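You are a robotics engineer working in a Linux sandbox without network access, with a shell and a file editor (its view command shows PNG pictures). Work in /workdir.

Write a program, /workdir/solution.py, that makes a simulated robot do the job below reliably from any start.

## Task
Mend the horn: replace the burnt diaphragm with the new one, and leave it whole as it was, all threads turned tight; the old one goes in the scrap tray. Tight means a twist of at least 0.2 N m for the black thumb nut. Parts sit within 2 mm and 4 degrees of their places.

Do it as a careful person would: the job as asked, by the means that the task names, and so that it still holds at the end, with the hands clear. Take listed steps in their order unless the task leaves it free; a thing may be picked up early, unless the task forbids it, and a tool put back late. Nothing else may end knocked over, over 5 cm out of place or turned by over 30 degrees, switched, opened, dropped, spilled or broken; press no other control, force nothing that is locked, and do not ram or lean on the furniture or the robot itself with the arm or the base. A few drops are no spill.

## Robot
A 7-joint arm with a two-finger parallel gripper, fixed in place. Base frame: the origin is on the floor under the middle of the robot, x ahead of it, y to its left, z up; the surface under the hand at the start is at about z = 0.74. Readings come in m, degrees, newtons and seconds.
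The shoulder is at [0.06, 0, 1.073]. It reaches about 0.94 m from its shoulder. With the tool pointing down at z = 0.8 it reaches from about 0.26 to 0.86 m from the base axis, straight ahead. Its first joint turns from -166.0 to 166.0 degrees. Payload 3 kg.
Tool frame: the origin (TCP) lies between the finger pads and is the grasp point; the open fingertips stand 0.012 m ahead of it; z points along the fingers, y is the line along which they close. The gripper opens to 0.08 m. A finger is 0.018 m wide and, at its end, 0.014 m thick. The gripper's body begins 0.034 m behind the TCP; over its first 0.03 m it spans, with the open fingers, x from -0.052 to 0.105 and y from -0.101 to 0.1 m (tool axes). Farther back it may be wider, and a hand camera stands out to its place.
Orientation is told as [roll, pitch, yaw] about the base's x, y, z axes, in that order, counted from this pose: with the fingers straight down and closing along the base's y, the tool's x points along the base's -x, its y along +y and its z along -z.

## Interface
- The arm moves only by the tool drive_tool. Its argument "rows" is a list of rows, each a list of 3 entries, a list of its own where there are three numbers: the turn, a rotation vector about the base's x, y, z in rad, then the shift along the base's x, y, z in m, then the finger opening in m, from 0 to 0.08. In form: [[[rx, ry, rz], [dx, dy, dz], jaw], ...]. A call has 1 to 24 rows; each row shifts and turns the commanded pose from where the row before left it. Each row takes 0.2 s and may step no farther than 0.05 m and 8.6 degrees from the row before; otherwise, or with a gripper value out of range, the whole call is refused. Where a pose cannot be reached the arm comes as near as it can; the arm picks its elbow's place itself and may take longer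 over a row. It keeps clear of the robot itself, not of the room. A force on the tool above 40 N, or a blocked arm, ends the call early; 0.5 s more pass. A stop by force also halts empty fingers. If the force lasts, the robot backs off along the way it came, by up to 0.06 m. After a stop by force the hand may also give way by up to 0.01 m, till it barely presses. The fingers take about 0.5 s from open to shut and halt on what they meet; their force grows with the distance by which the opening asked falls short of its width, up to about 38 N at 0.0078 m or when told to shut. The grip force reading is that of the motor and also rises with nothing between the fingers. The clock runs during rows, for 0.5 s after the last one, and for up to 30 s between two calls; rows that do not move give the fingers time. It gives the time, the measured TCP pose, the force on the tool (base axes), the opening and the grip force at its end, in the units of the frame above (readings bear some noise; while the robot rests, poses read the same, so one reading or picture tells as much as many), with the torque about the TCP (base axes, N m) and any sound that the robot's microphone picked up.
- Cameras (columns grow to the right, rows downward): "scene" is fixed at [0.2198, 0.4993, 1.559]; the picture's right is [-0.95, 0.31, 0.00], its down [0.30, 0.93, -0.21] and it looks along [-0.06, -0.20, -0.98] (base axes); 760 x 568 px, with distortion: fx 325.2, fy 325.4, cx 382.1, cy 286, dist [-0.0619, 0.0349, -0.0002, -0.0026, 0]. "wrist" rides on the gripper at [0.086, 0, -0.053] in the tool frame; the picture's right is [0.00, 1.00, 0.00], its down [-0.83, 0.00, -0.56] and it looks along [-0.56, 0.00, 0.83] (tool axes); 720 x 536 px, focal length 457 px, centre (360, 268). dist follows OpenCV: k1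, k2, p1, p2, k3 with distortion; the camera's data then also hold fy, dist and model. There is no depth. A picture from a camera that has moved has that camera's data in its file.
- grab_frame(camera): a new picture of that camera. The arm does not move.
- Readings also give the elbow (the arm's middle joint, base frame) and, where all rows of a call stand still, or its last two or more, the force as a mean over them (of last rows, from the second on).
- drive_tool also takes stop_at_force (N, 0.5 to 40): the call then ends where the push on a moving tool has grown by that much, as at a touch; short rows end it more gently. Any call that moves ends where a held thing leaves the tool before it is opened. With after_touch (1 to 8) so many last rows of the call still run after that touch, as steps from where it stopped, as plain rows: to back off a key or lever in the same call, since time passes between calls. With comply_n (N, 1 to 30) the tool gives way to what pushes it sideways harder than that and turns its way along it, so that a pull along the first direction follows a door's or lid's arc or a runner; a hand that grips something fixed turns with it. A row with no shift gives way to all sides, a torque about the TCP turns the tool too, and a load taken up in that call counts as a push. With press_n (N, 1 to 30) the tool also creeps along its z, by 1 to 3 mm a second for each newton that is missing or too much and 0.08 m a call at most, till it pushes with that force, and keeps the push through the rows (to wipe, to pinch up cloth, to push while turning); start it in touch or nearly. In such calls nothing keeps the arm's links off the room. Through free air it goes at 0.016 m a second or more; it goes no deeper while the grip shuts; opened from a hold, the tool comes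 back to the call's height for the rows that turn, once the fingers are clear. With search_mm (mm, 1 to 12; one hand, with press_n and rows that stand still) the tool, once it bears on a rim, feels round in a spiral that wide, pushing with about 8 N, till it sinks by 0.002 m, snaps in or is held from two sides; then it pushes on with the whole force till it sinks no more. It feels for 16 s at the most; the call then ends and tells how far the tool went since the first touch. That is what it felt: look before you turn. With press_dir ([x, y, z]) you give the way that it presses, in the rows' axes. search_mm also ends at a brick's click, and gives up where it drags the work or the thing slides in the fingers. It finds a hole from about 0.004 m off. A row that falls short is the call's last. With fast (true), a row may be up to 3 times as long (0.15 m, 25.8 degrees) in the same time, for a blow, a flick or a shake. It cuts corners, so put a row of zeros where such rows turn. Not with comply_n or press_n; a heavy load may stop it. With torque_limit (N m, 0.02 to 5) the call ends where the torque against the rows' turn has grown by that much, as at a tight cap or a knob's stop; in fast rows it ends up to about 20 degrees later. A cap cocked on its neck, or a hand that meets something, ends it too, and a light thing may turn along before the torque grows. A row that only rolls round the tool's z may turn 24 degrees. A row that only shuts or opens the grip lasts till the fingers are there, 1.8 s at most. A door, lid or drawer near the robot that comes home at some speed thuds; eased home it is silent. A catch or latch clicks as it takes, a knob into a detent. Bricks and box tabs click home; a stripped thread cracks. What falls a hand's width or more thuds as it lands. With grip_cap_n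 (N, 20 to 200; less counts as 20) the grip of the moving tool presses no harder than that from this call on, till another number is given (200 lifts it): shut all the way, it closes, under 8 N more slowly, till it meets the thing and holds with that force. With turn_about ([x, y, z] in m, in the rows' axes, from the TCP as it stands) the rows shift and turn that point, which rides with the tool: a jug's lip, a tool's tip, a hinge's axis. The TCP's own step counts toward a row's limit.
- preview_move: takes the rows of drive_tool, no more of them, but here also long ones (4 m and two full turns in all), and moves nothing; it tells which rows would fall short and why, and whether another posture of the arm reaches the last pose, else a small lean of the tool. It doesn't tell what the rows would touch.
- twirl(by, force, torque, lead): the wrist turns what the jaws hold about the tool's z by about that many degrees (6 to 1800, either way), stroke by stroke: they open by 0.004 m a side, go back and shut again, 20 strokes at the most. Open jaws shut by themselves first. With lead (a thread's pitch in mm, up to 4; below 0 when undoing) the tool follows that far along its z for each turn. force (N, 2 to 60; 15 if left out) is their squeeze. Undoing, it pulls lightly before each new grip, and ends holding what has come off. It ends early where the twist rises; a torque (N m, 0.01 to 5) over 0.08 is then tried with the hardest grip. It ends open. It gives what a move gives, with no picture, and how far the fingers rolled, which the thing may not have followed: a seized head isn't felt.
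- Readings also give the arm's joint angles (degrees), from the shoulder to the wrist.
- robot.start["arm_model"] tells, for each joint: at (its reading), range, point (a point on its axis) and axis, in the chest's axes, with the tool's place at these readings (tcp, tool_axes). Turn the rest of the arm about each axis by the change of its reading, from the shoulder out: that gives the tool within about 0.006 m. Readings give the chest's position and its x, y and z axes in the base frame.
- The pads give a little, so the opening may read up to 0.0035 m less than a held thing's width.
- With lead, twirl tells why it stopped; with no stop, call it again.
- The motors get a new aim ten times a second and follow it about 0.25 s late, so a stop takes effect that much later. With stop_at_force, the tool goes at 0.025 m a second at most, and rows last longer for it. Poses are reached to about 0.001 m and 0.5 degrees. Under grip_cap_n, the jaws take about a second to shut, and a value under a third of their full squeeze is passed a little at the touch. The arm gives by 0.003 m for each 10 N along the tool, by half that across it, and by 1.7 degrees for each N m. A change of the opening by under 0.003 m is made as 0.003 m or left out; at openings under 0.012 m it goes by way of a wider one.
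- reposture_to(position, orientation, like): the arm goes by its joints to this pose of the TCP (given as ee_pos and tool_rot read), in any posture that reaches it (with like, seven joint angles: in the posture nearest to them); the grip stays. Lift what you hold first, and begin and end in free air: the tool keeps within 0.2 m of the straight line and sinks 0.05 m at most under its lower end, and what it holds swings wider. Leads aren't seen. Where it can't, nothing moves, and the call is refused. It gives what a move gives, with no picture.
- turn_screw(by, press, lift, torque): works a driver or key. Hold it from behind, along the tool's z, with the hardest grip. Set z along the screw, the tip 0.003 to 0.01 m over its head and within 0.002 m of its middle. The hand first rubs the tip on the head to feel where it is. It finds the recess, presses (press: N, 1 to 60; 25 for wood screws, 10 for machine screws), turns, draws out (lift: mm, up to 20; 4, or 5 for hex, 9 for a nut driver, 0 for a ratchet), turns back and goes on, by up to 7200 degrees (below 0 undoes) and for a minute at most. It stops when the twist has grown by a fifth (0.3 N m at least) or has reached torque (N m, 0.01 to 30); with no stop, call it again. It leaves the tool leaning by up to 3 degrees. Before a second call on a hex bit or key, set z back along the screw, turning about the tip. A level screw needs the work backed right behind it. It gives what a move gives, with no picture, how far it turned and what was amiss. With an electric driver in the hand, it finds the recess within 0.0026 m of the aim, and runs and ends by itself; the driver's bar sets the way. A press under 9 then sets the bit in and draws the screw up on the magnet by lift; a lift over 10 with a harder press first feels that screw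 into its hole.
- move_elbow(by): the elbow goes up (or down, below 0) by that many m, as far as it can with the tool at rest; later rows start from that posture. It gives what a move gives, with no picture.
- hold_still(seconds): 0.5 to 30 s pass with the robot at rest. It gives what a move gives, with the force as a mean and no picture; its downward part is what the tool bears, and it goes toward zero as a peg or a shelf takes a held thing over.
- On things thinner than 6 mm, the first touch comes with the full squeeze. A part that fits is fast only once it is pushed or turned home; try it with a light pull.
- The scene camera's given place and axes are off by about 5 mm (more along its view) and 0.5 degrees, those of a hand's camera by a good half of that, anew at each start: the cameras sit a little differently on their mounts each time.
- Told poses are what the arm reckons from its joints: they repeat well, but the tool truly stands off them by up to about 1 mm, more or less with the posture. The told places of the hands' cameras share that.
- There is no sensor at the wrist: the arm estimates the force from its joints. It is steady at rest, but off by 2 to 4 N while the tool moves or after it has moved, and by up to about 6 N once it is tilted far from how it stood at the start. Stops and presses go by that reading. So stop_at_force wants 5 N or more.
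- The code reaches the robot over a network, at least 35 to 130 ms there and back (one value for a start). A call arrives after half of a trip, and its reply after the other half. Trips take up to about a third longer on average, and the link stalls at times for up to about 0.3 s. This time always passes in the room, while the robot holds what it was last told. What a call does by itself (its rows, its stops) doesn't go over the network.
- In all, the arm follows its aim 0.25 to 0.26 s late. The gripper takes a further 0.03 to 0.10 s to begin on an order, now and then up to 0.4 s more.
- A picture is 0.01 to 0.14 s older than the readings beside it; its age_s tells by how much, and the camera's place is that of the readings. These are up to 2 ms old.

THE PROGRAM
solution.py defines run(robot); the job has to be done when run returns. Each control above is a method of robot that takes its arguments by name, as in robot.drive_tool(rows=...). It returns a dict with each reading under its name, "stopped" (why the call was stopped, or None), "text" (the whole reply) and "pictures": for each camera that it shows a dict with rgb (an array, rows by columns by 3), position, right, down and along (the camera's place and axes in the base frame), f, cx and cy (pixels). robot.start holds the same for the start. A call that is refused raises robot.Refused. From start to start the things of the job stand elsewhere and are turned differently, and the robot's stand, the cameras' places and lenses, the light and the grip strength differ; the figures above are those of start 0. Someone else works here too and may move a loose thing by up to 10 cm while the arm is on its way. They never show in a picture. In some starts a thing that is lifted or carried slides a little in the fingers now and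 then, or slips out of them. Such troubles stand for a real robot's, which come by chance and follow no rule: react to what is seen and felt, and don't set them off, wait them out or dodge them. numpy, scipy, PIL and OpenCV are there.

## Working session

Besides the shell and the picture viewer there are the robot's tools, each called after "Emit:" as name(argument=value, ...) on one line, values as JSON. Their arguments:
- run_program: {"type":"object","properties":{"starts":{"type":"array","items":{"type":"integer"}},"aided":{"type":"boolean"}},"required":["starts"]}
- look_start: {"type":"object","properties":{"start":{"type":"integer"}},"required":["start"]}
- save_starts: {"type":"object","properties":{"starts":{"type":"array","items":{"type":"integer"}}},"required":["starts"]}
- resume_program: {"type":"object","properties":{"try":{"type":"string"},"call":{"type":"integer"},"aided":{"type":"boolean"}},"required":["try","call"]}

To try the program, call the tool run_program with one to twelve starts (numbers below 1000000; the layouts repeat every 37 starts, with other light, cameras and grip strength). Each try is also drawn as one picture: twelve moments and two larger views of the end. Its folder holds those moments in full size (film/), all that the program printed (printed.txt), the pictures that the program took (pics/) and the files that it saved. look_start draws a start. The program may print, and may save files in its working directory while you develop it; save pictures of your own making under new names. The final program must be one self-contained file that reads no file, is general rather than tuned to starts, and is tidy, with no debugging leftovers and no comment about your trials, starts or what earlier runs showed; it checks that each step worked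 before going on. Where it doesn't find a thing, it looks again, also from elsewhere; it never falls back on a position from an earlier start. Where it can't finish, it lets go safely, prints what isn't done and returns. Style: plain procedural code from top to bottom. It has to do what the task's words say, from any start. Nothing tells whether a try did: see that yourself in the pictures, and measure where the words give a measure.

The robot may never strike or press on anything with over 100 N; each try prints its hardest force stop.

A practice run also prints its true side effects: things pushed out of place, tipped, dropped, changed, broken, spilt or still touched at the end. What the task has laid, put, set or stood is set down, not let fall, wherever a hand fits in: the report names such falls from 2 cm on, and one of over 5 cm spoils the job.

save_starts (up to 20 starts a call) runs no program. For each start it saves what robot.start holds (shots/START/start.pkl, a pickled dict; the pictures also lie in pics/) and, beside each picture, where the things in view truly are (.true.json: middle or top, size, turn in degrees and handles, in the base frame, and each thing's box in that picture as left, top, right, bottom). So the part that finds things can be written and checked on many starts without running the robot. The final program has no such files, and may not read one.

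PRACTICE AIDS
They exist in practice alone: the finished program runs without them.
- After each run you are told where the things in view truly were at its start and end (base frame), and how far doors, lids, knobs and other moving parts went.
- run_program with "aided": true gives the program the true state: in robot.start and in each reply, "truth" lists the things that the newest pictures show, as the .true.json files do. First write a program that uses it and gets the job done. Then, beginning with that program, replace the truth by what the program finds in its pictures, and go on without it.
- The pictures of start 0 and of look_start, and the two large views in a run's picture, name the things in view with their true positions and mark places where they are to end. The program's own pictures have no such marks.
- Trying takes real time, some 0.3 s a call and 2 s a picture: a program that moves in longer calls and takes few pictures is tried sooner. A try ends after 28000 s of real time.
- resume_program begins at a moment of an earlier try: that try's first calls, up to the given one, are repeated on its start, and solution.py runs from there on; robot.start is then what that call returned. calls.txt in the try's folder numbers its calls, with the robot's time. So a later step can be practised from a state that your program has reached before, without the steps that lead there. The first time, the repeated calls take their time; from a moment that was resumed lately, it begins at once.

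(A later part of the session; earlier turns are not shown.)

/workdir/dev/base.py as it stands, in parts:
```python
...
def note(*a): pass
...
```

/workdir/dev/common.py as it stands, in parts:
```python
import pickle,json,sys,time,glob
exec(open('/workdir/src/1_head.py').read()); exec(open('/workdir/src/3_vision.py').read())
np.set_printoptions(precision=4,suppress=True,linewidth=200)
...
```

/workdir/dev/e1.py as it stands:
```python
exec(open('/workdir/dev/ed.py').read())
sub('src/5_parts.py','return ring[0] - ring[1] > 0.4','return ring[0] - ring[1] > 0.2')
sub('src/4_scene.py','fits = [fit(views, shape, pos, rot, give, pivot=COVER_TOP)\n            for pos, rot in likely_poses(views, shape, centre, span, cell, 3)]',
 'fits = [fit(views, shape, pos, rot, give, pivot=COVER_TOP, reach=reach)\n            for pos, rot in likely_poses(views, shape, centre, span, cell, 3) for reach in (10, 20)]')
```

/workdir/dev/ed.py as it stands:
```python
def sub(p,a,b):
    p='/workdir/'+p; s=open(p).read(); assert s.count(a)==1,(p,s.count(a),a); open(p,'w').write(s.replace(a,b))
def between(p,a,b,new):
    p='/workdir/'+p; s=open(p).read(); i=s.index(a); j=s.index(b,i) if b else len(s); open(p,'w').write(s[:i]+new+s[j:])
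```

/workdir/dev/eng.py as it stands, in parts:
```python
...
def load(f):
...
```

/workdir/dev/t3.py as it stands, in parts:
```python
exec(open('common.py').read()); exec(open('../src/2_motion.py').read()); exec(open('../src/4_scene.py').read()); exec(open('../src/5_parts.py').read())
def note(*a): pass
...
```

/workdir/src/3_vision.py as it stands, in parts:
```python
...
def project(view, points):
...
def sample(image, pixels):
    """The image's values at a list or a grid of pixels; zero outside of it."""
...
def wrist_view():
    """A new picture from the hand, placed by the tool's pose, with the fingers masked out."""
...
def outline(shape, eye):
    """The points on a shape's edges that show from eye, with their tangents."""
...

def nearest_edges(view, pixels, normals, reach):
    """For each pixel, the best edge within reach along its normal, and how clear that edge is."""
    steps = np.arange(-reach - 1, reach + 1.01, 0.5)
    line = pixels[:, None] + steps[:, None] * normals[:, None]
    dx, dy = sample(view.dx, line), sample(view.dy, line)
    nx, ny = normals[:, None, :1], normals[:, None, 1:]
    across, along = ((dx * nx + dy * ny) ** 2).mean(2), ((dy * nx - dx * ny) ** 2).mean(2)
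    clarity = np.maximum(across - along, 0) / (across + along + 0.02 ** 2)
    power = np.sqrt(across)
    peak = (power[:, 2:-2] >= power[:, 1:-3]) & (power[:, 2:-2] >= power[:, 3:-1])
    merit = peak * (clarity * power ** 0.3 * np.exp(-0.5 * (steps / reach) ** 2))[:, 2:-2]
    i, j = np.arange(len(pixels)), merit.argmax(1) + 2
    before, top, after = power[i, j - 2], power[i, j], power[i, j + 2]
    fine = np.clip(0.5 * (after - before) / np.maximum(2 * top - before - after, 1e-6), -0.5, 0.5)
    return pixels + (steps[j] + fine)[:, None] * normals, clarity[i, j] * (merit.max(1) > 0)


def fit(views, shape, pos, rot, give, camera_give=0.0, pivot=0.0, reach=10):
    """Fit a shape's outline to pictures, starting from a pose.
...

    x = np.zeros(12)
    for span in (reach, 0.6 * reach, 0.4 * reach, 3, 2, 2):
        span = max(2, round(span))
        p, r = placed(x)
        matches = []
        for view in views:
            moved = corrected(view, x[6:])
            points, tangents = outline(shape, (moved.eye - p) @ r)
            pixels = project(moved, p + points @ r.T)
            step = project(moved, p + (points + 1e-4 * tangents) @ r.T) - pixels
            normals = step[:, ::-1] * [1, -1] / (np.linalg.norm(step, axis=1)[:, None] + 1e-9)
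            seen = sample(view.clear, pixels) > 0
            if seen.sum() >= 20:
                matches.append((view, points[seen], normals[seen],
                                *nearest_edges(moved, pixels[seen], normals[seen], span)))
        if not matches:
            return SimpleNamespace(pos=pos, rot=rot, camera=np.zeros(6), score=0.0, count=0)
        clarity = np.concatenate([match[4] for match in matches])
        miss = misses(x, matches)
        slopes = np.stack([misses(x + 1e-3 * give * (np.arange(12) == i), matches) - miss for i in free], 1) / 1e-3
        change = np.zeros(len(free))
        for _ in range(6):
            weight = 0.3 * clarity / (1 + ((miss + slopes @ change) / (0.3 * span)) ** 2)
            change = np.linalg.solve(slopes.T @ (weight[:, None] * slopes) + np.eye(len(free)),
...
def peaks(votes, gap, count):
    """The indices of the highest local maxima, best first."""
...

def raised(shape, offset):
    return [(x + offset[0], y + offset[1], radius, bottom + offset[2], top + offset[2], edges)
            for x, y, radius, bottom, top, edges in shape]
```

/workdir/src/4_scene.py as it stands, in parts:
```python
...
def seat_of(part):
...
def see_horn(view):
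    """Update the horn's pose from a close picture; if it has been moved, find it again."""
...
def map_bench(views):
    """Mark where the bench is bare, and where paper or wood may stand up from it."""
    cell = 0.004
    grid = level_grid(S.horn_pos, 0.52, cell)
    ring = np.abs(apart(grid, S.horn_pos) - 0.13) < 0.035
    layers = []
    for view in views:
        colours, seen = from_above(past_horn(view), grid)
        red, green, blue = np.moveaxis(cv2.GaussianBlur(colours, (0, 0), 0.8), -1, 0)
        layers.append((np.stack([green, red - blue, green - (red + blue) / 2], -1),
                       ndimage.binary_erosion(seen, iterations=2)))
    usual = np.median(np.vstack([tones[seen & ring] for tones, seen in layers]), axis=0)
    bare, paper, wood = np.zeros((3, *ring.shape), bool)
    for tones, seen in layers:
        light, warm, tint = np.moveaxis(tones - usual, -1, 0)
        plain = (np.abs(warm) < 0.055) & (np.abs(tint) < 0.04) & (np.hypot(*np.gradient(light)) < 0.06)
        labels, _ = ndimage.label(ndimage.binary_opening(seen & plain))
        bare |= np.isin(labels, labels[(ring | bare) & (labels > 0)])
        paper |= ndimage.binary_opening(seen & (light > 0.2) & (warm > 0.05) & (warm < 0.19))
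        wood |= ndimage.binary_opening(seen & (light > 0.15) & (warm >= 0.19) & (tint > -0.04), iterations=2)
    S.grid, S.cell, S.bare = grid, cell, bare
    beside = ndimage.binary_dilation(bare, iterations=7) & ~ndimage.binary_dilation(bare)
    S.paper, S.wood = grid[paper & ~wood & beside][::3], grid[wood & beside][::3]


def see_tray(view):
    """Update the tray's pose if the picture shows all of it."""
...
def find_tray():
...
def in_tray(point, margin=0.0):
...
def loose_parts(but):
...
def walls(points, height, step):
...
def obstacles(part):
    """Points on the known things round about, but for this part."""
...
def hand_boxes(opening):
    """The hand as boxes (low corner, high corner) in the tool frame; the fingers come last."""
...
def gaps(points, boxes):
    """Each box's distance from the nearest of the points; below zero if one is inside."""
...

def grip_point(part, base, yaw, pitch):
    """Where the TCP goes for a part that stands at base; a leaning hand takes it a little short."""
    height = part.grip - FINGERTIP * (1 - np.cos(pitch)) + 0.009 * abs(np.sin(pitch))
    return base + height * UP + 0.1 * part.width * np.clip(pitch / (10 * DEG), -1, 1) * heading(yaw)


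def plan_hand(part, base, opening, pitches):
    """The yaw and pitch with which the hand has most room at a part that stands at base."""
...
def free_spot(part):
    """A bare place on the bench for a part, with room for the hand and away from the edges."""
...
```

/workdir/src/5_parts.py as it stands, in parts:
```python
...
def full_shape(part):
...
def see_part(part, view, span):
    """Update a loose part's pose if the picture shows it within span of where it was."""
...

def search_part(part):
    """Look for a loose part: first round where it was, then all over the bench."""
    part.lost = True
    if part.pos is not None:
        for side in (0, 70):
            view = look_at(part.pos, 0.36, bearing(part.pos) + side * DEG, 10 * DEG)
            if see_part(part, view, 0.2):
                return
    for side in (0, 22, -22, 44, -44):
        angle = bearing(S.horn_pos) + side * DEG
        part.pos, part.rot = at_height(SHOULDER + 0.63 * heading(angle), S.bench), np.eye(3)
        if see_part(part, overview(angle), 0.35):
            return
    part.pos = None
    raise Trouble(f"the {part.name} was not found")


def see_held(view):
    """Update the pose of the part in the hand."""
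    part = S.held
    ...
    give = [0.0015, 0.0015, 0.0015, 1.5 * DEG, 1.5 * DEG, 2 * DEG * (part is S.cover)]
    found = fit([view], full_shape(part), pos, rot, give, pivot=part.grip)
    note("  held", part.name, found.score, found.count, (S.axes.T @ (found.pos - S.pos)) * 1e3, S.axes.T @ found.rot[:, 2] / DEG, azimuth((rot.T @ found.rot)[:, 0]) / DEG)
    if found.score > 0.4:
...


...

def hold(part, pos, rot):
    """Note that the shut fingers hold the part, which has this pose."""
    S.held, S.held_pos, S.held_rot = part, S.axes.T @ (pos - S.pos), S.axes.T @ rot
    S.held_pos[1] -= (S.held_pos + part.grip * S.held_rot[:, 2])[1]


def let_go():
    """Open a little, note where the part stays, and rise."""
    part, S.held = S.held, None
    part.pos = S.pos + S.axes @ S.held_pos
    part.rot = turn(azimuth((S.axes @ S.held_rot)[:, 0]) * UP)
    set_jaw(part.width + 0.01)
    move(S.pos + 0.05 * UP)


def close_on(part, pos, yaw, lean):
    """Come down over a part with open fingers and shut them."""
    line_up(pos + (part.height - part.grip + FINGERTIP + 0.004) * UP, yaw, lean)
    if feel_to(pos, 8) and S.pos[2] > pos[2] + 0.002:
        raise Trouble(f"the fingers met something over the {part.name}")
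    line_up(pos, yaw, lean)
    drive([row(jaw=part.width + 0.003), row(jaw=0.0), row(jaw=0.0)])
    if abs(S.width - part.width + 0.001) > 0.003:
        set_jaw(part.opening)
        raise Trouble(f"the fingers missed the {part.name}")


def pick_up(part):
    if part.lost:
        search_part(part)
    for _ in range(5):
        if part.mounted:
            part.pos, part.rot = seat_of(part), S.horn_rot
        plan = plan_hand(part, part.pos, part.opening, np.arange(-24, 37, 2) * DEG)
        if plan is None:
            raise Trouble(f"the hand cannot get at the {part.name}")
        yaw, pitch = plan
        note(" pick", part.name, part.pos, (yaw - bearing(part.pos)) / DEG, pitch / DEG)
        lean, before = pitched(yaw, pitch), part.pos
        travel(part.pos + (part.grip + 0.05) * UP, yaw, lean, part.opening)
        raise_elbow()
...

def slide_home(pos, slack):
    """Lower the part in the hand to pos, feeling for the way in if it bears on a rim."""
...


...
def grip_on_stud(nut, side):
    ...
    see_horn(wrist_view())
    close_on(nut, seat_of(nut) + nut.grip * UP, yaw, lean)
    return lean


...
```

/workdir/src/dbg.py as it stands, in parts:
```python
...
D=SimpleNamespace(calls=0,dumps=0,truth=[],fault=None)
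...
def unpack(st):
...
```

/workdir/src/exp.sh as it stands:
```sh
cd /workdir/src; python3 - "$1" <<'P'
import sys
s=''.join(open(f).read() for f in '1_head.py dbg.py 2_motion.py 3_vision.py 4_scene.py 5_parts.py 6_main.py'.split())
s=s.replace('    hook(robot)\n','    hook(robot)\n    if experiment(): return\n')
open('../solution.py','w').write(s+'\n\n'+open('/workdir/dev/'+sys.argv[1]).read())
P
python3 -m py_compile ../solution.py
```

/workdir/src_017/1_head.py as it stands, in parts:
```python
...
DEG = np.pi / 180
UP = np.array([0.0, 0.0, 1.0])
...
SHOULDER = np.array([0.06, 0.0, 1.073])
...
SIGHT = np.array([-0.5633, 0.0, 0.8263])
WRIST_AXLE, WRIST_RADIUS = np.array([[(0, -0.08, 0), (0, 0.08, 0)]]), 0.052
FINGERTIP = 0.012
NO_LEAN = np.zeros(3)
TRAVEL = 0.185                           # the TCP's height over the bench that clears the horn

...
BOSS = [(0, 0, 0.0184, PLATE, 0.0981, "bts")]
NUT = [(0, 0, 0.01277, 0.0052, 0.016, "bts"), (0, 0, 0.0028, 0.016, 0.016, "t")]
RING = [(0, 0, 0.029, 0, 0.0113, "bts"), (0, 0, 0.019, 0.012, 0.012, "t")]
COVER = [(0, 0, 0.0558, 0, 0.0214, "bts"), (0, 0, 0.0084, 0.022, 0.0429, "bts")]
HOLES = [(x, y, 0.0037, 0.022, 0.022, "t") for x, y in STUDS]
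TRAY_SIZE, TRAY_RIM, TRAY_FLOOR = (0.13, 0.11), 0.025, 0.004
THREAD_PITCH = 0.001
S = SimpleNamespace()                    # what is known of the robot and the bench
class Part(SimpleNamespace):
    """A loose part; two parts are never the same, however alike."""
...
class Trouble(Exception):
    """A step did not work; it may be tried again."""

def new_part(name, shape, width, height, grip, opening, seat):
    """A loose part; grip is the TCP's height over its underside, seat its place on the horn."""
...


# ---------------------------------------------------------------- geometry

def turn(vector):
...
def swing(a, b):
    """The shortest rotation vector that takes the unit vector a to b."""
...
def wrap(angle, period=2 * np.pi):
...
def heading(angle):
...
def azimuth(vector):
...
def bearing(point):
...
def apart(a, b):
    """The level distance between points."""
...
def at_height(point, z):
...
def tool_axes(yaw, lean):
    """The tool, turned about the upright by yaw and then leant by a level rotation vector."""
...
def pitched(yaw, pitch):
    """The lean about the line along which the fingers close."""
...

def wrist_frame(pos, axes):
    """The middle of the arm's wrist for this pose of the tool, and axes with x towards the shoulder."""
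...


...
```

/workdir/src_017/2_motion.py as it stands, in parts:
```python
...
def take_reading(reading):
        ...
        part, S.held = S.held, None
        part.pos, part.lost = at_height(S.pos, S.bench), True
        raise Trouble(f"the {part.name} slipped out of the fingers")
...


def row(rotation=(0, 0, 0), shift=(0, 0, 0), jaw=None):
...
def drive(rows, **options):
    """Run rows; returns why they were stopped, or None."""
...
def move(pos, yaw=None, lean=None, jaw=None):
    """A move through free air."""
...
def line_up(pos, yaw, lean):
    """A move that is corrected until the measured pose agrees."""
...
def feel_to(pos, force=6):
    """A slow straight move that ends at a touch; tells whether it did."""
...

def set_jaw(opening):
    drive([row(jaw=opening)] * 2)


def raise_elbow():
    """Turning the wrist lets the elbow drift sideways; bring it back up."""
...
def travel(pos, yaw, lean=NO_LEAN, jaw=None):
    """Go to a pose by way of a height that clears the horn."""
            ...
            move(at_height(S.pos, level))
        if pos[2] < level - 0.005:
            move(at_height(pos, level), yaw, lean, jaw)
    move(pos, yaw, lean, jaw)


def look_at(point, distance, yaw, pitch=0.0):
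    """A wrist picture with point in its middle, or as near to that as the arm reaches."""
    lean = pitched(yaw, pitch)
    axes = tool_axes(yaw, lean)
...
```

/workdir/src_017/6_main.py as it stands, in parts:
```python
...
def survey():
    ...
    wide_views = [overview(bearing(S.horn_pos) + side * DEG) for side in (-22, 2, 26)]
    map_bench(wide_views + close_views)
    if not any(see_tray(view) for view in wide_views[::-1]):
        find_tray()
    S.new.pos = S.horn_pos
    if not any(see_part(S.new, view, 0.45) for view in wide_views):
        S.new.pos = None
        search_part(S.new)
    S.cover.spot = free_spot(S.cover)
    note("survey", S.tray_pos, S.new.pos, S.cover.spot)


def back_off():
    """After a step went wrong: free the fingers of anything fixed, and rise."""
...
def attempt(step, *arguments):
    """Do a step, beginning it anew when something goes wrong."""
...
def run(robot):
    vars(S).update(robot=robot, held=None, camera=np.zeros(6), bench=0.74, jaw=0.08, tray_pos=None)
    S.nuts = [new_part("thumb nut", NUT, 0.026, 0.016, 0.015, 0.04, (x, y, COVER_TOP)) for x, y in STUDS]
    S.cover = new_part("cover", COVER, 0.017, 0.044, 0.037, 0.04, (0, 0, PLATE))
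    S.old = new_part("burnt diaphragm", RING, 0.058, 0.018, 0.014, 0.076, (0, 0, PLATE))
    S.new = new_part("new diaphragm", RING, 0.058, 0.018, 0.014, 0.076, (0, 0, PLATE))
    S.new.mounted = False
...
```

```bash
cd /workdir; cat > dev/e2.py <<'E'
exec(open('/workdir/dev/ed.py').read())
H='src/1_head.py'
sub(H,'''WRIST_AXLE, WRIST_RADIUS = np.array([[(0, -0.08, 0), (0, 0.08, 0)]]), 0.052
FINGERTIP = 0.012
''','''HAND_CORNERS = np.array([(-0.052, 0, -0.046), (0.105, 0, -0.056)])  # they bound how far it can pitch
WRIST_RADIUS = 0.052
FINGERTIP = 0.012
''')
sub(H,'''NUT = [(0, 0, 0.01277, 0.0052, 0.016, "bts"), (0, 0, 0.0028, 0.016, 0.016, "t")]
RING = [(0, 0, 0.029, 0, 0.0113, "bts"), (0, 0, 0.019, 0.012, 0.012, "t")]
''','''NUT = [(0, 0, 0.01277, 0.0052, 0.016, "bts"), (0, 0, 0.0028, 0.016, 0.016, "t")]
COLLAR = [(0, 0, 0.009, 0, 0.0052, "bs"), (0, 0, 0.004, 0, 0, "b")]
RING = [(0, 0, 0.029, 0, 0.0113, "bts"), (0, 0, 0.019, 0.012, 0.012, "t")]
DOME = [(0, 0, 0.006, 0.012, 0.018, ""), (0, 0, 0.019, 0, 0, "b")]
''')
between(H,'def new_part(','# ---------------------------------------------------------------- geometry','''def new_part(name, shape, width, waist, grip, opening, seat):
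    """A loose part. It is this wide at its waist, where the fingers hold it; grip is the TCP's
    height over its underside then, and seat its place on the horn."""
    return Part(name=name, shape=shape, radius=shape[0][2], width=width, waist=waist, grip=grip, opening=opening,
                seat=np.array(seat), pos=None, rot=np.eye(3), spot=None, mounted=True, lost=False)


''')
between(H,'def wrist_frame(',None,'''def finger_depth(pitch):
    """How far the fingers' lowest corner lies under the TCP."""
    return FINGERTIP * np.cos(pitch) + 0.009 * abs(np.sin(pitch))


def wrist_points(pos, axes):
    """The middle of the arm's wrist for this pose of the tool, and points in its bulge and the forearm."""
    back = pos - 0.207 * axes[:, 2]
    side = np.cross(axes[:, 2], SHOULDER - back)
    side /= np.linalg.norm(side)
    middle = back + 0.088 * np.cross(side, axes[:, 2])
    forearm = (SHOULDER - middle) / np.linalg.norm(SHOULDER - middle)
    return middle + np.array([(0, 0), (0.04, 0), (0.075, 0), (0.075, 0.05), (0.07, 0.1)]) @ [side, forearm]


def spare_reach(pos, axes):
    """How much farther the arm could stretch with the tool in this pose."""
    return 0.719 - np.linalg.norm(wrist_points(pos, axes)[0] - SHOULDER)


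def extent(part, rot):
    """The heights of a turned part's lowest and highest points over the middle of its underside."""
    rise, spread = rot[2, 2], np.hypot(*rot[:2, 2])
    heights = [z * rise + r * spread for _, _, radius, *ends, _ in part.shape for z in ends for r in (-radius, radius)]
    return min(heights), max(heights)


def resting(part, point, rot):
    """Where a turned part is when it lies at this point of a level surface."""
    return at_height(point - part.waist * rot[:, 2], point[2] - extent(part, rot)[0])


def foot_of(part):
    """The point under a part's waist, as low as the part's lowest point."""
    return at_height(part.pos + part.waist * part.rot[:, 2], part.pos[2] + extent(part, part.rot)[0])


def upright(part):
    return not part.lost and part.rot[2, 2] > np.cos(1 * DEG)


''')
M='src/2_motion.py'
sub(M,'''        if pos[2] < level - 0.005:
            move(at_height(pos, level), yaw, lean, jaw)
    move(pos, yaw, lean, jaw)
''','''        if pos[2] < level - 0.005:
            move(at_height(pos, level), yaw, lean, jaw)
    if pos[2] < S.bench + 0.12 < S.pos[2]:
        move(at_height(pos, S.bench + 0.13), yaw, lean, jaw)
        lower_to(pos)
    else:
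        move(pos, yaw, lean, jaw)
''')
sub(M,'''def set_jaw(''','''def lower_to(pos):
    """Go down where nothing should be in the way."""
    if feel_to(pos, 9) and S.pos[2] > pos[2] + 0.002:
        raise Trouble("the hand met something on its way down")


def set_jaw(''')
sub(M,'part.pos, part.lost = at_height(S.pos, S.bench), True','part.pos, part.rot, part.lost = at_height(S.pos, S.bench), S.axes @ S.held_rot, True')
C='src/4_scene.py'
sub(C,'''    S.paper, S.wood = grid[paper & ~wood & beside][::3], grid[wood & beside][::3]
''','''    speaker = wood & (apart(grid, S.tray_pos) < apart(grid, S.horn_pos))
    S.tall = np.vstack([walls(grid[paper & ~wood & beside][::3], 0.16, 0.03),
                        walls(grid[speaker & beside][::2], 0.095, 0.03)])
''')
sub(C,'"""Mark where the bench is bare, and where paper or wood may stand up from it."""','"""Mark where the bench is bare, and where leaflets or the speaker beyond the tray stand up from it."""')
between(C,'def grip_point(',None,'''def plan_hand(part, opening, options):
    """The best way for the hand among options (cost, floor, TCP, yaw, pitch), or None if none fits.

    Lack of room adds to the cost, and so does being like a way that has failed.
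    """
    boxes, known, best = hand_boxes(opening), obstacles(part), None
    for cost, floor, pos, yaw, pitch in sorted(options, key=lambda option: option[0]):
        if best is not None and cost > best.cost:
            break
        axes = tool_axes(yaw, pitched(yaw, pitch))
        if spare_reach(pos, axes) < 0.005 or (pos + HAND_CORNERS @ axes.T)[:, 2].min() < floor[2] + 0.004:
            continue
        rooms = []
        for points in (known, S.tall):
            points = points[(apart(points, pos) < 0.4) & (points[:, 2] > floor[2] + 0.003)]
            to_wrist = np.linalg.norm(points[:, None] - wrist_points(pos, axes), axis=2).min(initial=1)
            rooms.append(np.append(gaps((points - pos) @ axes, boxes), to_wrist - WRIST_RADIUS))
        cost += (np.maximum(1 - np.array(rooms) / 0.025, 0) ** 2).sum(1) @ [1.0, 0.7]
        cost += 3 * sum(apart(way.pos, pos) < 0.03 and abs(way.yaw - yaw) < 25 * DEG
                        and abs(way.pitch - pitch) < 15 * DEG for way in S.failed)
        if rooms[0].min() > 0.001 and (best is None or cost < best.cost):
            best = SimpleNamespace(cost=cost, floor=floor, pos=pos, yaw=yaw, pitch=pitch)
    return best


def free_spots(part):
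    """Bare places on the bench for a part, away from the edges and other things, each with a cost."""
    bare = S.bare.copy()
    for other in S.parts:
        for place in (other.spot, other.pos if other in loose_parts(part) else None):
            if other is not part and place is not None:
                far = apart(place, SHOULDER) > 0.78
                bare &= apart(S.grid, place) > (0.17 if far else other.radius)
    room = ndimage.distance_transform_edt(bare) * S.cell - part.radius
    to_horn, to_robot = apart(S.grid, S.horn_pos), apart(S.grid, SHOULDER)
    merit = 3 * np.minimum(room, 0.05) + 2 * np.minimum(to_horn, 0.19) - 0.25 * to_horn
    merit[(room < 0.012) | (to_horn < 0.1 + part.radius) | (to_robot < 0.36) | (to_robot > 0.76)] = 0
    for point in S.tall[::30]:
        merit[apart(S.grid, point) < 0.12] *= 0.9
    spots = [(-10 * merit[index], at_height(S.grid[index], S.bench)) for index in peaks(merit, 3, 12)]
    if not spots:
        raise Trouble(f"there is no free place for the {part.name}")
    return spots


''')
V='src/3_vision.py'
sub(V,'''            pixels = project(moved, p + points @ r.T)
            step = project(moved, p + (points + 1e-4 * tangents) @ r.T) - pixels
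            normals = step[:, ::-1] * [1, -1] / (np.linalg.norm(step, axis=1)[:, None] + 1e-9)
            seen = sample(view.clear, pixels) > 0
            if seen.sum() >= 20:
                matches.append((view, points[seen], normals[seen],
                                *nearest_edges(moved, pixels[seen], normals[seen], span)))
''','''            if len(points) >= 20:
                matches.append((view, points, normals, *nearest_edges(moved, pixels, normals, span)))
''')
sub(V,'''            points, tangents = outline(shape, (moved.eye - p) @ r)
''','''            points, pixels, normals = drawn(moved, shape, p, r)
''')
sub(V,'''def nearest_edges(''','''def drawn(view, shape, pos, rot):
    """The points of a shape's outline that are in view, with their pixels and the outline's normals there."""
    points, tangents = outline(shape, (view.eye - pos) @ rot)
    pixels = project(view, pos + points @ rot.T)
    step = project(view, pos + (points + 1e-4 * tangents) @ rot.T) - pixels
    normals = step[:, ::-1] * [1, -1] / (np.linalg.norm(step, axis=1)[:, None] + 1e-9)
    seen = sample(view.clear, pixels) > 0
    return points[seen], pixels[seen], normals[seen]


def nearest_edges(''')
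sub(V,'''def raised(''','''def best_fit(views, shape, poses, shifts, give, pivot):
    """Try each pose at each shift, and fit the shape from the few that lie best on edges."""
    grains, starts = [], []
    for view in views:
        xx, yy, xy = (view.dx ** 2).mean(2), (view.dy ** 2).mean(2), (view.dx * view.dy).mean(2)
        grains.append(cv2.GaussianBlur(np.dstack([xx - yy, 2 * xy]) / (xx + yy + 0.02 ** 2)[..., None], (0, 0), 1.2))
    for pos, rot in poses:
        votes = np.zeros(len(shifts))
        for view, grain in zip(views, grains):
            _, pixels, normals = drawn(view, shape, pos, rot)
            if len(pixels) >= 20:
                moves = project(view, pos + shifts) - project(view, pos)
                x, y = normals[::3].T
                along = sample(grain, pixels[::3] + moves[:, None]) * np.stack([x * x - y * y, 2 * x * y], 1)
                votes += along.sum(2).mean(1)
        starts.append((votes.max(), pos + shifts[votes.argmax()], rot))
    starts.sort(key=lambda start: -start[0])
    return max((fit(views, shape, pos, rot, give, pivot=pivot, reach=4) for _, pos, rot in starts[:8]),
               key=lambda found: found.score)


def raised(''')
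R='src/6_main.py'
sub(R,'''    map_bench(wide_views + close_views)
    if not any(see_tray(view) for view in wide_views[::-1]):
        find_tray()
''','''    if not any(see_tray(view) for view in wide_views[::-1]):
        find_tray()
    map_bench(wide_views + close_views)
''')
sub(R,'S.cover.spot = free_spot(S.cover)','S.cover.spot = free_spots(S.cover)[0][1]')
sub(R,'tray_pos=None)','tray_pos=None, failed=[])')
sub(R,'NUT, 0.026, 0.016, 0.015,','NUT + COLLAR, 0.026, 0.0106, 0.015,')
sub(R,'COVER, 0.017, 0.044, 0.037','COVER, 0.017, 0.033, 0.037')
sub(R,'"burnt diaphragm", RING, 0.058, 0.018,','"burnt diaphragm", RING + DOME, 0.058, 0.006,')
sub(R,'"new diaphragm", RING, 0.058, 0.018,','"new diaphragm", RING + DOME, 0.058, 0.006,')
for a,b in (('NUT, 0.026, 0.016, 0.015,','NUT + COLLAR, 0.026, 0.0106, 0.015,'),('COVER, 0.017, 0.044, 0.037','COVER, 0.017, 0.033, 0.037'),('"burnt diaphragm", RING, 0.058, 0.018,','"burnt diaphragm", RING + DOME, 0.058, 0.006,'),('"new diaphragm", RING, 0.058, 0.018,','"new diaphragm", RING + DOME, 0.058, 0.006,'),('tray_pos=None)','tray_pos=None, failed=[])')): sub('dev/base.py',a,b)

P='src/5_parts.py'
sub(P,'''    found = fit([view], full_shape(part), pos, rot, give, pivot=part.grip)
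''','''    found = fit([view], full_shape(part), pos, rot, give, pivot=part.waist)
''')
between(P,'def hold(','def slide_home(','''def hold(part, pos, rot):
    """Note that the shut fingers hold the part, which has this pose."""
    S.held, S.held_pos, S.held_rot = part, S.axes.T @ (pos - S.pos), S.axes.T @ rot
    S.held_pos[1] -= (S.held_pos + part.waist * S.held_rot[:, 2])[1]


def let_go():
    """Open a little, note where the part stays, and rise."""
    part, S.held = S.held, None
    part.pos, part.rot = S.pos + S.axes @ S.held_pos, S.axes @ S.held_rot
    if part.rot[2, 2] > np.cos(10 * DEG):
        part.rot = turn(azimuth(part.rot[:, 0]) * UP)
    else:
        part.lost = True
    set_jaw(part.width + 0.01)
    move(S.pos + 0.05 * UP)


def close_on(part, pos, yaw, lean, over):
    """Come down with open fingers from this far over a part, and shut them."""
    line_up(pos + over * UP, yaw, lean)
    lower_to(pos)
    line_up(pos, yaw, lean)
    drive([row(jaw=part.width + 0.003), row(jaw=0.0), row(jaw=0.0)])
    if abs(S.width - part.width + 0.001) > 0.003:
        set_jaw(part.opening)
        raise Trouble(f"the fingers missed the {part.name}")


def grip_point(part, yaw, pitch):
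    """Where the TCP goes to take a part by its waist; a pitched hand takes it a little short."""
    foot = foot_of(part)
    height = max(foot[2] + part.grip - FINGERTIP + finger_depth(pitch), part.pos[2] + part.waist * part.rot[2, 2])
    return at_height(foot, height) + 0.1 * part.width * np.clip(pitch / (10 * DEG), -1, 1) * heading(yaw)


def ways_to_grip(part):
    """Options for the hand; the nearer it lies along the part's axis, the cheaper."""
    foot, axis = foot_of(part), part.rot[:, 2]
    sides = SIDES
    if abs(axis[2]) < np.cos(8 * DEG):
        side = wrap(azimuth(axis) - bearing(foot) - 45 * DEG, 180 * DEG) + 45 * DEG
        sides = [s for s in side + np.array([0, -180, 180]) * DEG if -95 * DEG < s < 185 * DEG]
    for side in sides:
        yaw = bearing(foot) + side
        for pitch in PITCHES:
            off = abs(wrap(pitch - np.arctan2(axis @ heading(yaw), axis[2])))
            cost = 1.15 * off + 0.3 * (off > 1.5 * DEG) + 0.03 * abs(side - 10 * DEG)
            yield cost, foot, grip_point(part, yaw, pitch), yaw, pitch


def pick_up(part):
    """Look at a part from close by, grip it and lift it free."""
    for _ in range(6):
        if part.lost:
            search_part(part)
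        if part.mounted:
            part.pos, part.rot = seat_of(part), S.horn_rot
        way = plan_hand(part, part.opening, ways_to_grip(part))
        if way is None:
            raise Trouble(f"the hand cannot get at the {part.name}")
        note(" pick", part.name, part.pos, part.rot[:, 2], (way.yaw - bearing(part.pos)) / DEG, way.pitch / DEG, way.cost)
        S.failed.append(way)
        lean = pitched(way.yaw, way.pitch)
        travel(way.pos + 0.05 * UP, way.yaw, lean, part.opening)
        raise_elbow()
        view = wrist_view()
        S.failed.pop()
        if part.mounted:
            see_horn(view)
            part.pos, part.rot = seat_of(part), S.horn_rot
        seen = see_part(part, view, 0.02) if upright(part) else see_tumbled(part, [view], [part.rot])
        part.lost = not (seen or part.mounted)
        if not part.lost and apart(foot_of(part), way.floor) < 0.008:
            break
    else:
        raise Trouble(f"the {part.name} does not stay where it was seen")
    S.failed.append(way)
    pos = grip_point(part, way.yaw, way.pitch)
    close_on(part, pos, way.yaw, lean, part.pos[2] + extent(part, part.rot)[1] + 0.019 - pos[2])
    S.failed.pop()
    hold(part, part.pos, part.rot)
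    if feel_to(pos + (0.036 if part.mounted else 0.012) * UP, 15):
        move(pos)
        let_go()
        raise Trouble(f"the {part.name} does not come free")
    part.mounted = False


def held_pitch():
    """The hand's pitch at which the part in it is upright."""
    return np.arctan2(S.held_rot[0, 2], -S.held_rot[2, 2])


def pose_to_put(point, yaw, tilt=0.0):
    """The tool's position and lean, at this yaw, with which the part in it rests on point, tilted so."""
    lean = swing(tool_axes(yaw, NO_LEAN) @ S.held_rot[:, 2], turn(pitched(yaw, tilt)) @ UP)
    axes = tool_axes(yaw, lean)
    return resting(S.held, point, axes @ S.held_rot) - axes @ S.held_pos, lean


def ways_down(spots):
    """Options for the hand to set its part down; the more upright the part, the cheaper."""
    best = held_pitch()
    pitches = [best] if abs(best) < 20 * DEG else [p for p in [best, *PITCHES[::2]] if p * best > 0]
    for cost, point in spots:
        for yaw in bearing(point) + SIDES:
            for pitch in pitches:
                axes = tool_axes(yaw, pitched(yaw, pitch))
                pos = resting(S.held, point, axes @ S.held_rot) - axes @ S.held_pos
                pos[2] = max(pos[2], point[2] + finger_depth(pitch))
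                yield (cost + 3 * abs(pitch - best) + 0.03 * abs(yaw - bearing(point)) + 0.03 * abs(yaw - S.yaw),
                       point, pos, yaw, pitch)


def carry_over(point, yaw, tilt=0.0):
    """Bring the part in the hand over a place and see how it sits in the fingers."""
    pos, lean = pose_to_put(point, yaw, tilt)
    travel(pos + 0.05 * UP, yaw, lean)
    raise_elbow()
    view = wrist_view()
    see_held(view)
    return view


def set_down(spots):
    """Set the part in the hand down at one of these places, as upright as the hand can."""
    part = S.held
    way = plan_hand(part, part.width + 0.01, ways_down(spots))
    if way is None:
        raise Trouble(f"the hand has no room to set the {part.name} down")
    tilt = way.pitch - held_pitch()
    note(" set down", part.name, way.floor, (way.yaw - bearing(way.floor)) / DEG, way.pitch / DEG, tilt / DEG, way.cost)
    S.failed.append(way)
    carry_over(way.floor, way.yaw, tilt)
    pos, lean = pose_to_put(way.floor, way.yaw, tilt)
    line_up(pos + 0.03 * UP, way.yaw, lean)
    touched = feel_to(pos - 0.008 * UP)
    note("  touch", touched, (S.pos - pos) * 1e3)
    if not touched or S.pos[2] > max(pos[2], way.pos[2]) + 0.007:
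        S.bare &= apart(S.grid, way.floor) > part.radius
        raise Trouble(f"the {part.name} did not come to rest on its place")
    S.failed.pop()
    let_go()
    part.pos, part.spot = resting(part, way.floor, part.rot), way.floor
    part.lost = part.lost or not see_part(part, wrist_view(), 0.02)


def park(part):
    """Stand a part upright on a free place of the bench; one that has tumbled takes more than one grip."""
    for _ in range(6):
        if S.held is not part:
            pick_up(part)
        set_down(free_spots(part))
        if part.lost:
            search_part(part)
        if upright(part):
            return
    raise Trouble(f"the {part.name} does not stay upright")


def scrap(part):
    """Lay a part in the scrap tray."""
    if part.lost:
        search_part(part)
    if S.held is part or not in_tray(foot_of(part), part.radius):
        if S.held is not part:
            pick_up(part)
        if abs(held_pitch()) > 25 * DEG:
            park(part)
            pick_up(part)
        find_tray()
        set_down([(0.0, S.tray_pos + TRAY_FLOOR * UP)])
    find_tray()
    if part.lost or not in_tray(foot_of(part), part.radius):
        raise Trouble(f"the {part.name} is not in the tray")


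def take_upright(part):
    """Have a part in the hand with its axis along the tool's, by a second grip if need be."""
    for _ in range(4):
        if S.held is not part:
            pick_up(part)
        if -S.held_rot[2, 2] > np.cos(3 * DEG):
            return
        park(part)
    raise Trouble(f"the {part.name} cannot be gripped from straight above")


''')
sub(P,'close_on(nut, seat_of(nut) + nut.grip * UP, yaw, lean)','close_on(nut, seat_of(nut) + nut.grip * UP, yaw, lean, 0.017)')
sub(H,'''TRAVEL = 0.185''','''SIDES = np.arange(-80, 181, 10) * DEG     # the hand's yaws, counted from the arm's bearing
PITCHES = np.arange(-44, 61, 2) * DEG
TRAVEL = 0.185''')
sub(P,'''def search_part(''','''def see_tumbled(part, views, turns):
    return True


def search_part(''')
E
python3 dev/e2.py; cat > dev/x2.py <<'E'
def truth_of(name,near):
    T=[t for t in D.truth if t['name']==name]
    return min(T,key=lambda t:apart(np.array(t['centre']),near)) if T else None
def views_of(point):
    for side in (0,80,160): look_at(point+0.008*UP,0.28,bearing(point)+side*DEG)
    look_at(point+0.05*heading(1),0.36,bearing(point),10*DEG)
def grab(part,yaw,pitch):
    lean=pitched(yaw,pitch); pos=grip_point(part,yaw,pitch)
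    travel(pos+0.05*UP,yaw,lean,part.opening); raise_elbow(); wrist_view()
    close_on(part,pos,yaw,lean,0.04); hold(part,part.pos,part.rot); feel_to(pos+0.012*UP,15)
def put(part,point,yaw,pitch):
    tilt=pitch-held_pitch()
    carry_over(point,yaw,tilt); pos,lean=pose_to_put(point,yaw,tilt); move(pos+0.025*UP,yaw,lean)
    t=feel_to(pos-0.008*UP); note('TOUCH',t,(S.pos-pos)*1e3,tilt/DEG); let_go()
    views_of(point)
    T=truth_of({'t':'black thumb nut','n':'diaphragm'}[part.name[0]],point); note('RESULT',T)
    sg=np.sign(tilt); part.rot=turn(pitched(yaw,sg*T['tilt']*DEG)); h=0.008 if part.name[0]=='t' else 0.009
    part.pos=np.array(T['centre'])-h*part.rot[:,2]; part.pos[2]=S.bench-extent(part,part.rot)[0]; part.lost=False
def experiment():
    attempt(survey)
    attempt(take_off,S.nuts[0])
    note('==','nut parked')
    for part,spot in ((S.nuts[0],np.array([0.25,0.44,S.bench])),(S.new,np.array([0.66,0.36,S.bench]))):
      try:
        yaw=50*DEG
        pick_up(part); set_down([(0,spot)])
        if part is S.new: yaw=-20*DEG
        grab(part,yaw,50*DEG); put(part,spot,yaw,-32*DEG)
        note('==','side')
        grab(part,yaw,50*DEG); put(part,spot,yaw,-32*DEG)
        note('==','inverted')
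      except Trouble as e: note('TROUBLE',e); back_off()
    return True
E
sh src/exp.sh x2.py
```

```text
(no output)
```

Emit:
run_program(starts=[5], aided=true)

```text
start 5: the program ran to its end; ended at 239 s after 133 calls; force stops 0; side effects: none; picture: runs/019_start5/film.png
truly, at the start (base frame, m): horn driver middle [0.536, 0.451, 0.801], turned 51.0 degrees; diaphragm middle [0.754, 0.504, 0.749], turned 65.0 degrees; driver cover middle [0.536, 0.451, 0.854], turned 51.0 degrees; black thumb nut middle [0.5, 0.479, 0.862], turned 51.0 degrees; black thumb nut middle [0.529, 0.405, 0.862], turned 51.0 degrees; black thumb nut middle [0.578, 0.468, 0.862], turned 51.0 degrees; scrap tray top [0.33, 0.55, 0.744], turned 0.0 degrees
truly, at the end (base frame, m): horn driver middle [0.538, 0.451, 0.801], turned 51.0 degrees; diaphragm middle [0.66, 0.36, 0.749], turned 100.0 degrees; driver cover middle [0.538, 0.451, 0.854], turned 51.0 degrees; black thumb nut middle [0.502, 0.48, 0.862], turned 51.0 degrees; black thumb nut middle [0.53, 0.405, 0.862], turned 51.0 degrees; black thumb nut middle [0.252, 0.439, 0.748], turned 112.0 degrees; scrap tray top [0.331, 0.551, 0.744], turned 0.0 degrees; scrap tray middle [0.331, 0.551, 0.752], turned 0.0 degrees; horn driver leaflet middle [0.596, 0.779, 0.873], turned 16.0 degrees
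```

```bash
cd /workdir; n=$(grep -n "nut parked" runs/019_start5/log.txt | cut -d: -f1); python3 dev/show.py 019_start5 $n 400 j | grep -v " T horn" | cut -c1-170 | head -90; grep -E "set down|state" runs/019_start5/log.txt
```

```text
119 == nut parked
120 state call 73
121 pick thumb nut [0.229,0.4391,0.74] [0.0,0.0,1.0] 10 0 0
122 d2 t156.8 p[0.2297,0.439,0.8047] r[0.0,0.1,79.0] F[0.2,-1.9,-1.7] w0.0403 g0 J[66,18,2,142,-2,19,-8]
123 PIC 12 held None
125 see thumb nut 0.7298 99 [0.229,0.439,0.7401] False
126 d2 t158.1 p[0.2283,0.4394,0.7748] r[0.0,0.2,79.0] F[0.5,-1.0,-2.3] w0.0403 g0 J[66,23,2,141,-3,15,-7]
127 d2 t159.1 p[0.2283,0.4393,0.7749] r[0.0,0.1,79.0] F[0.6,-1.2,-2.2] w0.0403 g0 J[66,23,2,141,-3,15,-7]
128 d2 t160.1 p[0.2292,0.4386,0.7747] r[0.0,0.1,79.0] F[0.2,-1.0,-1.7] w0.0403 g0 J[66,23,2,141,-3,15,-7]
129 d2 t161.1 p[0.2292,0.4391,0.776] r[-0.3,-0.2,79.0] F[0.1,-0.4,-1.3] w0.0403 g0 J[66,23,1,141,-3,15,-7]
130 d6 f9} t162.9 p[0.2294,0.4391,0.7543] r[-0.2,-0.2,79.0] F[0.6,-1.2,-0.6] w0.0403 g0 J[66,26,1,140,-3,12,-7]
131 d2 t163.9 p[0.2291,0.4382,0.7555] r[0.4,-0.1,79.0] F[0.5,-1.0,-0.4] w0.0403 g0 J[65,26,2,140,-3,12,-8]
132 d2 t165.0 p[0.2282,0.4395,0.7551] r[0.0,0.2,78.5] F[0.0,-0.5,-1.2] w0.0403 g0 J[66,26,1,140,-3,13,-6]
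133 d2 t166.0 p[0.2294,0.4388,0.7554] r[0.0,0.1,79.0] F[0.4,-0.9,-1.2] w0.0403 g0 J[66,26,1,140,-3,13,-7]
134 d2 t167.0 p[0.2292,0.4389,0.7555] r[-0.3,-0.3,79.0] F[0.3,-1.4,-1.9] w0.0403 g0 J[66,26,1,140,-3,12,-7]
135 d3 t168.2 p[0.2292,0.4388,0.7557] r[-0.3,-0.3,79.0] F[0.4,-1.6,-1.3] w0.0246 g51 J[66,26,1,140,-3,12,-7]
136 d3 f15} t169.4 p[0.2285,0.4392,0.766] r[-0.3,-0.3,79.0] F[1.3,-0.2,-1.7] w0.0246 g51 J[66,24,1,141,-3,13,-7]
137 set down thumb nut [0.25,0.44,0.7399] 0 -0.3 0 0.006469
138 d7 t171.4 p[0.2284,0.4395,0.9259] r[-0.1,-0.1,79.0] F[1.1,-0.7,-1.9] w0.0246 g51 J[63,0,5,142,0,37,-9]
139 d3 t172.7 p[0.2506,0.4403,0.9245] r[-0.1,-0.4,66.7] F[1.0,-1.9,-0.3] w0.0246 g51 J[62,1,4,140,0,37,0]
140 d3 t173.9 p[0.2496,0.4396,0.8701] r[-0.1,-0.4,66.7] F[-0.5,-0.2,-1.0] w0.0246 g51 J[61,9,4,141,-1,28,1]
141 d17 f9} t178.0 p[0.2492,0.44,0.8048] r[-0.1,-0.4,66.7] F[0.2,-1.9,-1.0] w0.0246 g51 J[65,19,1,141,-1,19,1]
142 PIC 13 held thumb nut
144 held thumb nut 0.6292 72 [-0.0366,0.279,15.405] [-0.4882,-0.6897,-57.2895] 0.00064
145 d2 t179.1 p[0.2501,0.4387,0.786] r[-1.1,-0.5,66.7] F[0.4,-1.7,-0.4] w0.0246 g51 J[66,22,0,140,-3,16,3]
146 d2 t180.1 p[0.2503,0.4404,0.785] r[-1.1,-0.5,66.7] F[0.6,-2.0,-1.1] w0.0246 g51 J[66,22,0,140,-3,16,3]
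147 d2 t181.1 p[0.25,0.4396,0.7848] r[-0.4,-0.2,66.1] F[0.5,-1.8,-1.0] w0.0246 g51 J[65,22,0,140,-2,17,2]
148 d2 t182.1 p[0.2501,0.4398,0.786] r[-0.6,-0.7,66.7] F[0.3,-1.8,-1.5] w0.0246 g51 J[65,22,0,140,-3,16,2]
149 d10 f6} t184.7 p[0.2502,0.4397,0.7558] r[-0.6,-0.7,66.7] F[0.7,-1.8,-0.1] w0.0246 g51 J[66,27,0,139,-3,12,3] stopped in row 10: force changed by as mu
150 touch True [0.1806,-0.1088,0.4936]
151 d2 t185.7 p[0.2502,0.4397,0.7557] r[-0.6,-0.7,66.7] F[0.5,-1.9,-0.4] w0.0365 g0 J[66,27,0,139,-3,12,3]
152 d3 t186.9 p[0.2498,0.4396,0.8057] r[-0.6,-0.8,66.7] F[0.5,-1.2,-1.5] w0.0365 g0 J[65,19,1,141,-3,19,2]
153 PIC 14 held None
155 see thumb nut 0.8192 100 [0.2516,0.4393,0.74] False
156 d9 t189.4 p[0.2538,0.4414,0.8079] r[0.2,50.1,50.3] F[0.4,0.2,-1.0] w0.0406 g0 J[59,41,3,99,7,88,9]
157 PIC 15 held None
159 d2 t190.5 p[0.2526,0.4404,0.7974] r[0.3,50.1,50.3] F[0.7,-1.9,1.5] w0.0406 g0 J[59,43,3,99,7,87,9]
160 d2 t191.5 p[0.2534,0.4415,0.7973] r[-0.5,50.1,49.7] F[0.3,-2.2,0.1] w0.0406 g0 J[59,43,3,98,7,87,9]
161 d10 f9} t193.8 p[0.2539,0.4424,0.7746] r[-0.2,49.5,49.9] F[2.4,-2.6,3.1] w0.0406 g0 J[59,45,3,98,7,85,9] stopped in row 8: force changed by as much as
162 TROUBLE the hand met something on its way down
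163 d5 t195.4 p[0.2533,0.4414,0.925] r[-0.2,49.9,49.9] F[1.0,-2.4,-1.7] w0.0406 g0 J[57,30,5,99,7,99,11]
164 pick new diaphragm [0.755,0.5035,0.7398] [0.0,0.0,1.0] 30 -26 0.8355
165 d16 t199.5 p[0.7527,0.4978,0.9251] r[0.4,-25.7,65.5] F[-0.7,-1.2,-1.9] w0.0765 g0 J[29,58,8,56,10,44,-39]
166 d3 t200.7 p[0.7525,0.4994,0.8695] r[-0.4,-26.0,66.3] F[1.0,1.1,-1.9] w0.0765 g0 J[29,63,8,56,9,39,-40]
167 d16 f9} t204.5 p[0.7525,0.4978,0.8071] r[-0.4,-26.0,66.3] F[0.4,-1.5,-0.9] w0.0765 g0 J[29,71,9,51,9,36,-42]
168 PIC 16 held None
170 see new diaphragm 0.8108 215 [0.7541,0.5041,0.7398] False
172 d2 t205.6 p[0.7516,0.4989,0.7764] r[0.2,-26.1,66.0] F[0.1,-0.1,-0.9] w0.0765 g0 J[29,75,9,47,9,36,-42]
173 d5 f9} t207.2 p[0.7516,0.4978,0.7564] r[0.2,-26.1,65.7] F[0.8,-1.1,-1.0] w0.0765 g0 J[29,79,9,43,9,36,-42]
174 d2 t208.2 p[0.7519,0.4994,0.7568] r[0.1,-26.1,65.6] F[1.0,-1.3,-1.9] w0.0765 g0 J[30,79,9,42,9,36,-42]
175 d2 t209.2 p[0.752,0.4993,0.7568] r[0.1,-26.1,66.1] F[0.5,-1.2,-1.8] w0.0765 g0 J[29,80,9,42,9,36,-42]
176 d2 t210.2 p[0.7519,0.4987,0.7566] r[-0.4,-25.9,66.3] F[1.0,-0.8,-1.8] w0.0765 g0 J[30,79,9,42,8,36,-42]
177 d3 t211.8 p[0.7519,0.4987,0.7566] r[-0.4,-25.9,66.3] F[1.1,-0.7,-1.8] w0.0566 g51 J[30,79,9,42,8,36,-42]
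178 d3 f15} t213.0 p[0.7516,0.4985,0.7683] r[-0.4,-25.9,66.3] F[-0.8,-1.4,-2.8] w0.0566 g51 J[29,77,9,46,9,35,-42]
179 set down new diaphragm [0.66,0.36,0.7399] 70 -25.9 0 0.05485
180 d7 t215.1 p[0.7514,0.4984,0.9251] r[-0.4,-25.9,66.3] F[-0.3,-2.0,-1.6] w0.0566 g51 J[29,57,7,57,11,43,-40]
181 d7 t217.1 p[0.6604,0.3544,0.9251] r[-0.2,-25.9,100.6] F[2.2,-0.2,-0.5] w0.0566 g51 J[6,34,23,98,17,44,-87]
182 d3 t218.3 p[0.6616,0.3541,0.8699] r[-0.3,-25.9,101.1] F[2.6,-0.1,-0.9] w0.0566 g51 J[8,39,21,97,18,39,-90]
183 d16 f9} t222.1 p[0.6615,0.3541,0.806] r[-0.2,-25.9,101.1] F[1.6,0.3,-1.0] w0.0566 g51 J[8,47,21,96,17,34,-92]
184 PIC 17 held new diaphragm
186 held new diaphragm 0.7029 145 [1.6196,0.0749,17.2142] [-24.0731,-0.4154,-51.9915] -0.003243
187 d2 t223.2 p[0.6613,0.3538,0.7864] r[-0.6,-24.9,101.2] F[1.4,0.1,-2.0] w0.0566 g51 J[9,49,20,95,17,32,-92]
188 d2 t224.2 p[0.6603,0.3548,0.7862] r[-0.5,-24.8,101.2] F[1.0,-0.1,-2.2] w0.0566 g50 J[9,49,20,95,17,32,-92]
189 d2 t225.2 p[0.6613,0.3539,0.7864] r[-0.5,-24.8,101.2] F[1.3,-0.4,-2.0] w0.0566 g51 J[9,49,20,95,16,32,-92]
190 d2 t226.2 p[0.6612,0.354,0.7865] r[-0.5,-24.8,101.2] F[1.2,-0.3,-2.1] w0.0566 g51 J[9,49,20,95,16,32,-92]
191 d10 f6} t228.9 p[0.6612,0.355,0.757] r[-0.5,-24.8,101.1] F[0.4,-0.4,1.0] w0.0566 g51 J[9,52,20,93,16,31,-93] stopped in row 10: force changed by as mu
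192 touch True [0.1555,0.6678,0.7984]
193 d2 t230.3 p[0.6613,0.3549,0.757] r[-0.5,-24.8,101.1] F[0.4,-0.4,0.6] w0.0678 g0 J[9,52,20,93,16,31,-93]
194 d3 t231.5 p[0.6606,0.3551,0.8067] r[-0.5,-24.8,101.2] F[1.3,-2.0,-1.4] w0.0678 g0 J[9,46,20,96,16,34,-91]
195 PIC 18 held None
197 see new diaphragm 0.8205 215 [0.6604,0.3604,0.7401] False
199 d4 t233.1 p[0.6609,0.3546,0.9255] r[-0.6,-24.8,101.2] F[1.5,0.4,-1.3] w0.0678 g0 J[7,34,22,97,16,44,-87]
200 d19 t236.9 p[0.6647,0.3575,0.9244] r[19.7,40.3,4.9] F[3.0,-0.4,-1.1] w0.0758 g0 J[18,74,9,22,24,113,29]
201 d4 t237.8 p[0.6638,0.3562,0.9202] r[19.1,41.4,3.5] F[2.1,-1.4,-0.4] w0.0758 g0 J[17,72,11,27,22,110,30]
202 TROUBLE the arm fell short: None
203 d2 t238.9 p[0.6638,0.3565,0.9248] r[19.1,41.4,3.5] F[2.9,-0.7,-0.9] w0.0758 g0 J[17,73,11,26,22,111,30]
204 
 set down thumb nut [0.2277, 0.4391, 0.7399] 10 -5.175e-18 0 -4.473
 state call 73
 set down thumb nut [0.25, 0.44, 0.7399] 0 -0.3 0 0.006469
 set down new diaphragm [0.66, 0.36, 0.7399] 70 -25.9 0 0.05485
```

```bash
cd /workdir; python3 - <<'E'
exec(open('/workdir/dev/ed.py').read())
between('dev/x2.py','def experiment',None,'''def experiment():
    unpack(pickle.load(open('/workdir/runs/019_start5/state_73.pkl','rb'))); D.calls=73
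    for part,spot,yaw in ((S.nuts[0],np.array([0.27,0.41,S.bench]),170*DEG),(S.new,np.array([0.34,0.40,S.bench]),175*DEG)):
      try:
        if part is S.new:
            pick_up(S.nuts[0]) if 0 else None
            spot=np.array([0.64,0.34,S.bench]); yaw=185*DEG
        pick_up(part); set_down([(0,spot)])
        for k in range(2):
            grab(part,yaw,50*DEG); put(part,spot,yaw if part is not S.new else 10*DEG,-32*DEG)
            note('==','side' if k==0 else 'inverted')
            if part is S.new: part.rot=part.rot; yaw=10*DEG
      except Trouble as e: note('TROUBLE',e); back_off()
    return True
''')
between('dev/x2.py','def experiment',None,'''def experiment():
    unpack(pickle.load(open('/workdir/runs/019_start5/state_73.pkl','rb'))); D.calls=73
    for part,spot,yaw in ((S.nuts[0],np.array([0.20,0.43,S.bench]),165*DEG),(S.new,np.array([0.36,0.38,S.bench]),165*DEG)):
      try:
        pick_up(part); set_down([(0,spot)])
        for k in range(2):
            grab(part,yaw,50*DEG); put(part,spot,yaw if part is not S.new else yaw-70*DEG,-32*DEG if part is not S.new else -38*DEG)
            note('==','side' if k==0 else 'inverted')
            if part is S.new: yaw-=70*DEG
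      except Trouble as e: note('TROUBLE',e); back_off()
    return True
''')
E
sh src/exp.sh x2.py
```

```text
(no output)
```

Emit:
resume_program(try="019_start5", call=73, aided=true)

```text
start 5: the program crashed; ended at 278 s after 78 calls; force stops 0; side effects: none; picture: runs/020_start5/film.png
truly, at the start (base frame, m): horn driver middle [0.536, 0.451, 0.801], turned 51.0 degrees; diaphragm middle [0.754, 0.504, 0.749], turned 65.0 degrees; driver cover middle [0.536, 0.451, 0.854], turned 51.0 degrees; black thumb nut middle [0.5, 0.479, 0.862], turned 51.0 degrees; black thumb nut middle [0.529, 0.405, 0.862], turned 51.0 degrees; black thumb nut middle [0.578, 0.468, 0.862], turned 51.0 degrees; scrap tray top [0.33, 0.55, 0.744], turned 0.0 degrees
truly, at the end (base frame, m): 
Traceback (most recent call last):
  File "solution.py", line 1317, in run
    if experiment(): return
       ~~~~~~~~~~^^
  File "solution.py", line 1362, in experiment
    grab(part,yaw,50*DEG); put(part,spot,yaw if part is not S.new else yaw-70*DEG,-32*DEG if part is not S.new else -38*DEG)
                           ~~~^^^^^^^^^^^^^^^^^^^^^^^^^^^^^^^^^^^^^^^^^^^^^^^^^^^^^^^^^^^^^^^^^^^^^^^^^^^^^^^^^^^^^^^^^^^^^^
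  File "solution.py", line 1354, in put
    sg=np.sign(tilt); part.rot=turn(pitched(yaw,sg*T['tilt']*DEG)); h=0.008 if part.name[0]=='t' else 0.009
                                                   ~^^^^^^^^
TypeError: 'NoneType' object is not subscriptable
```

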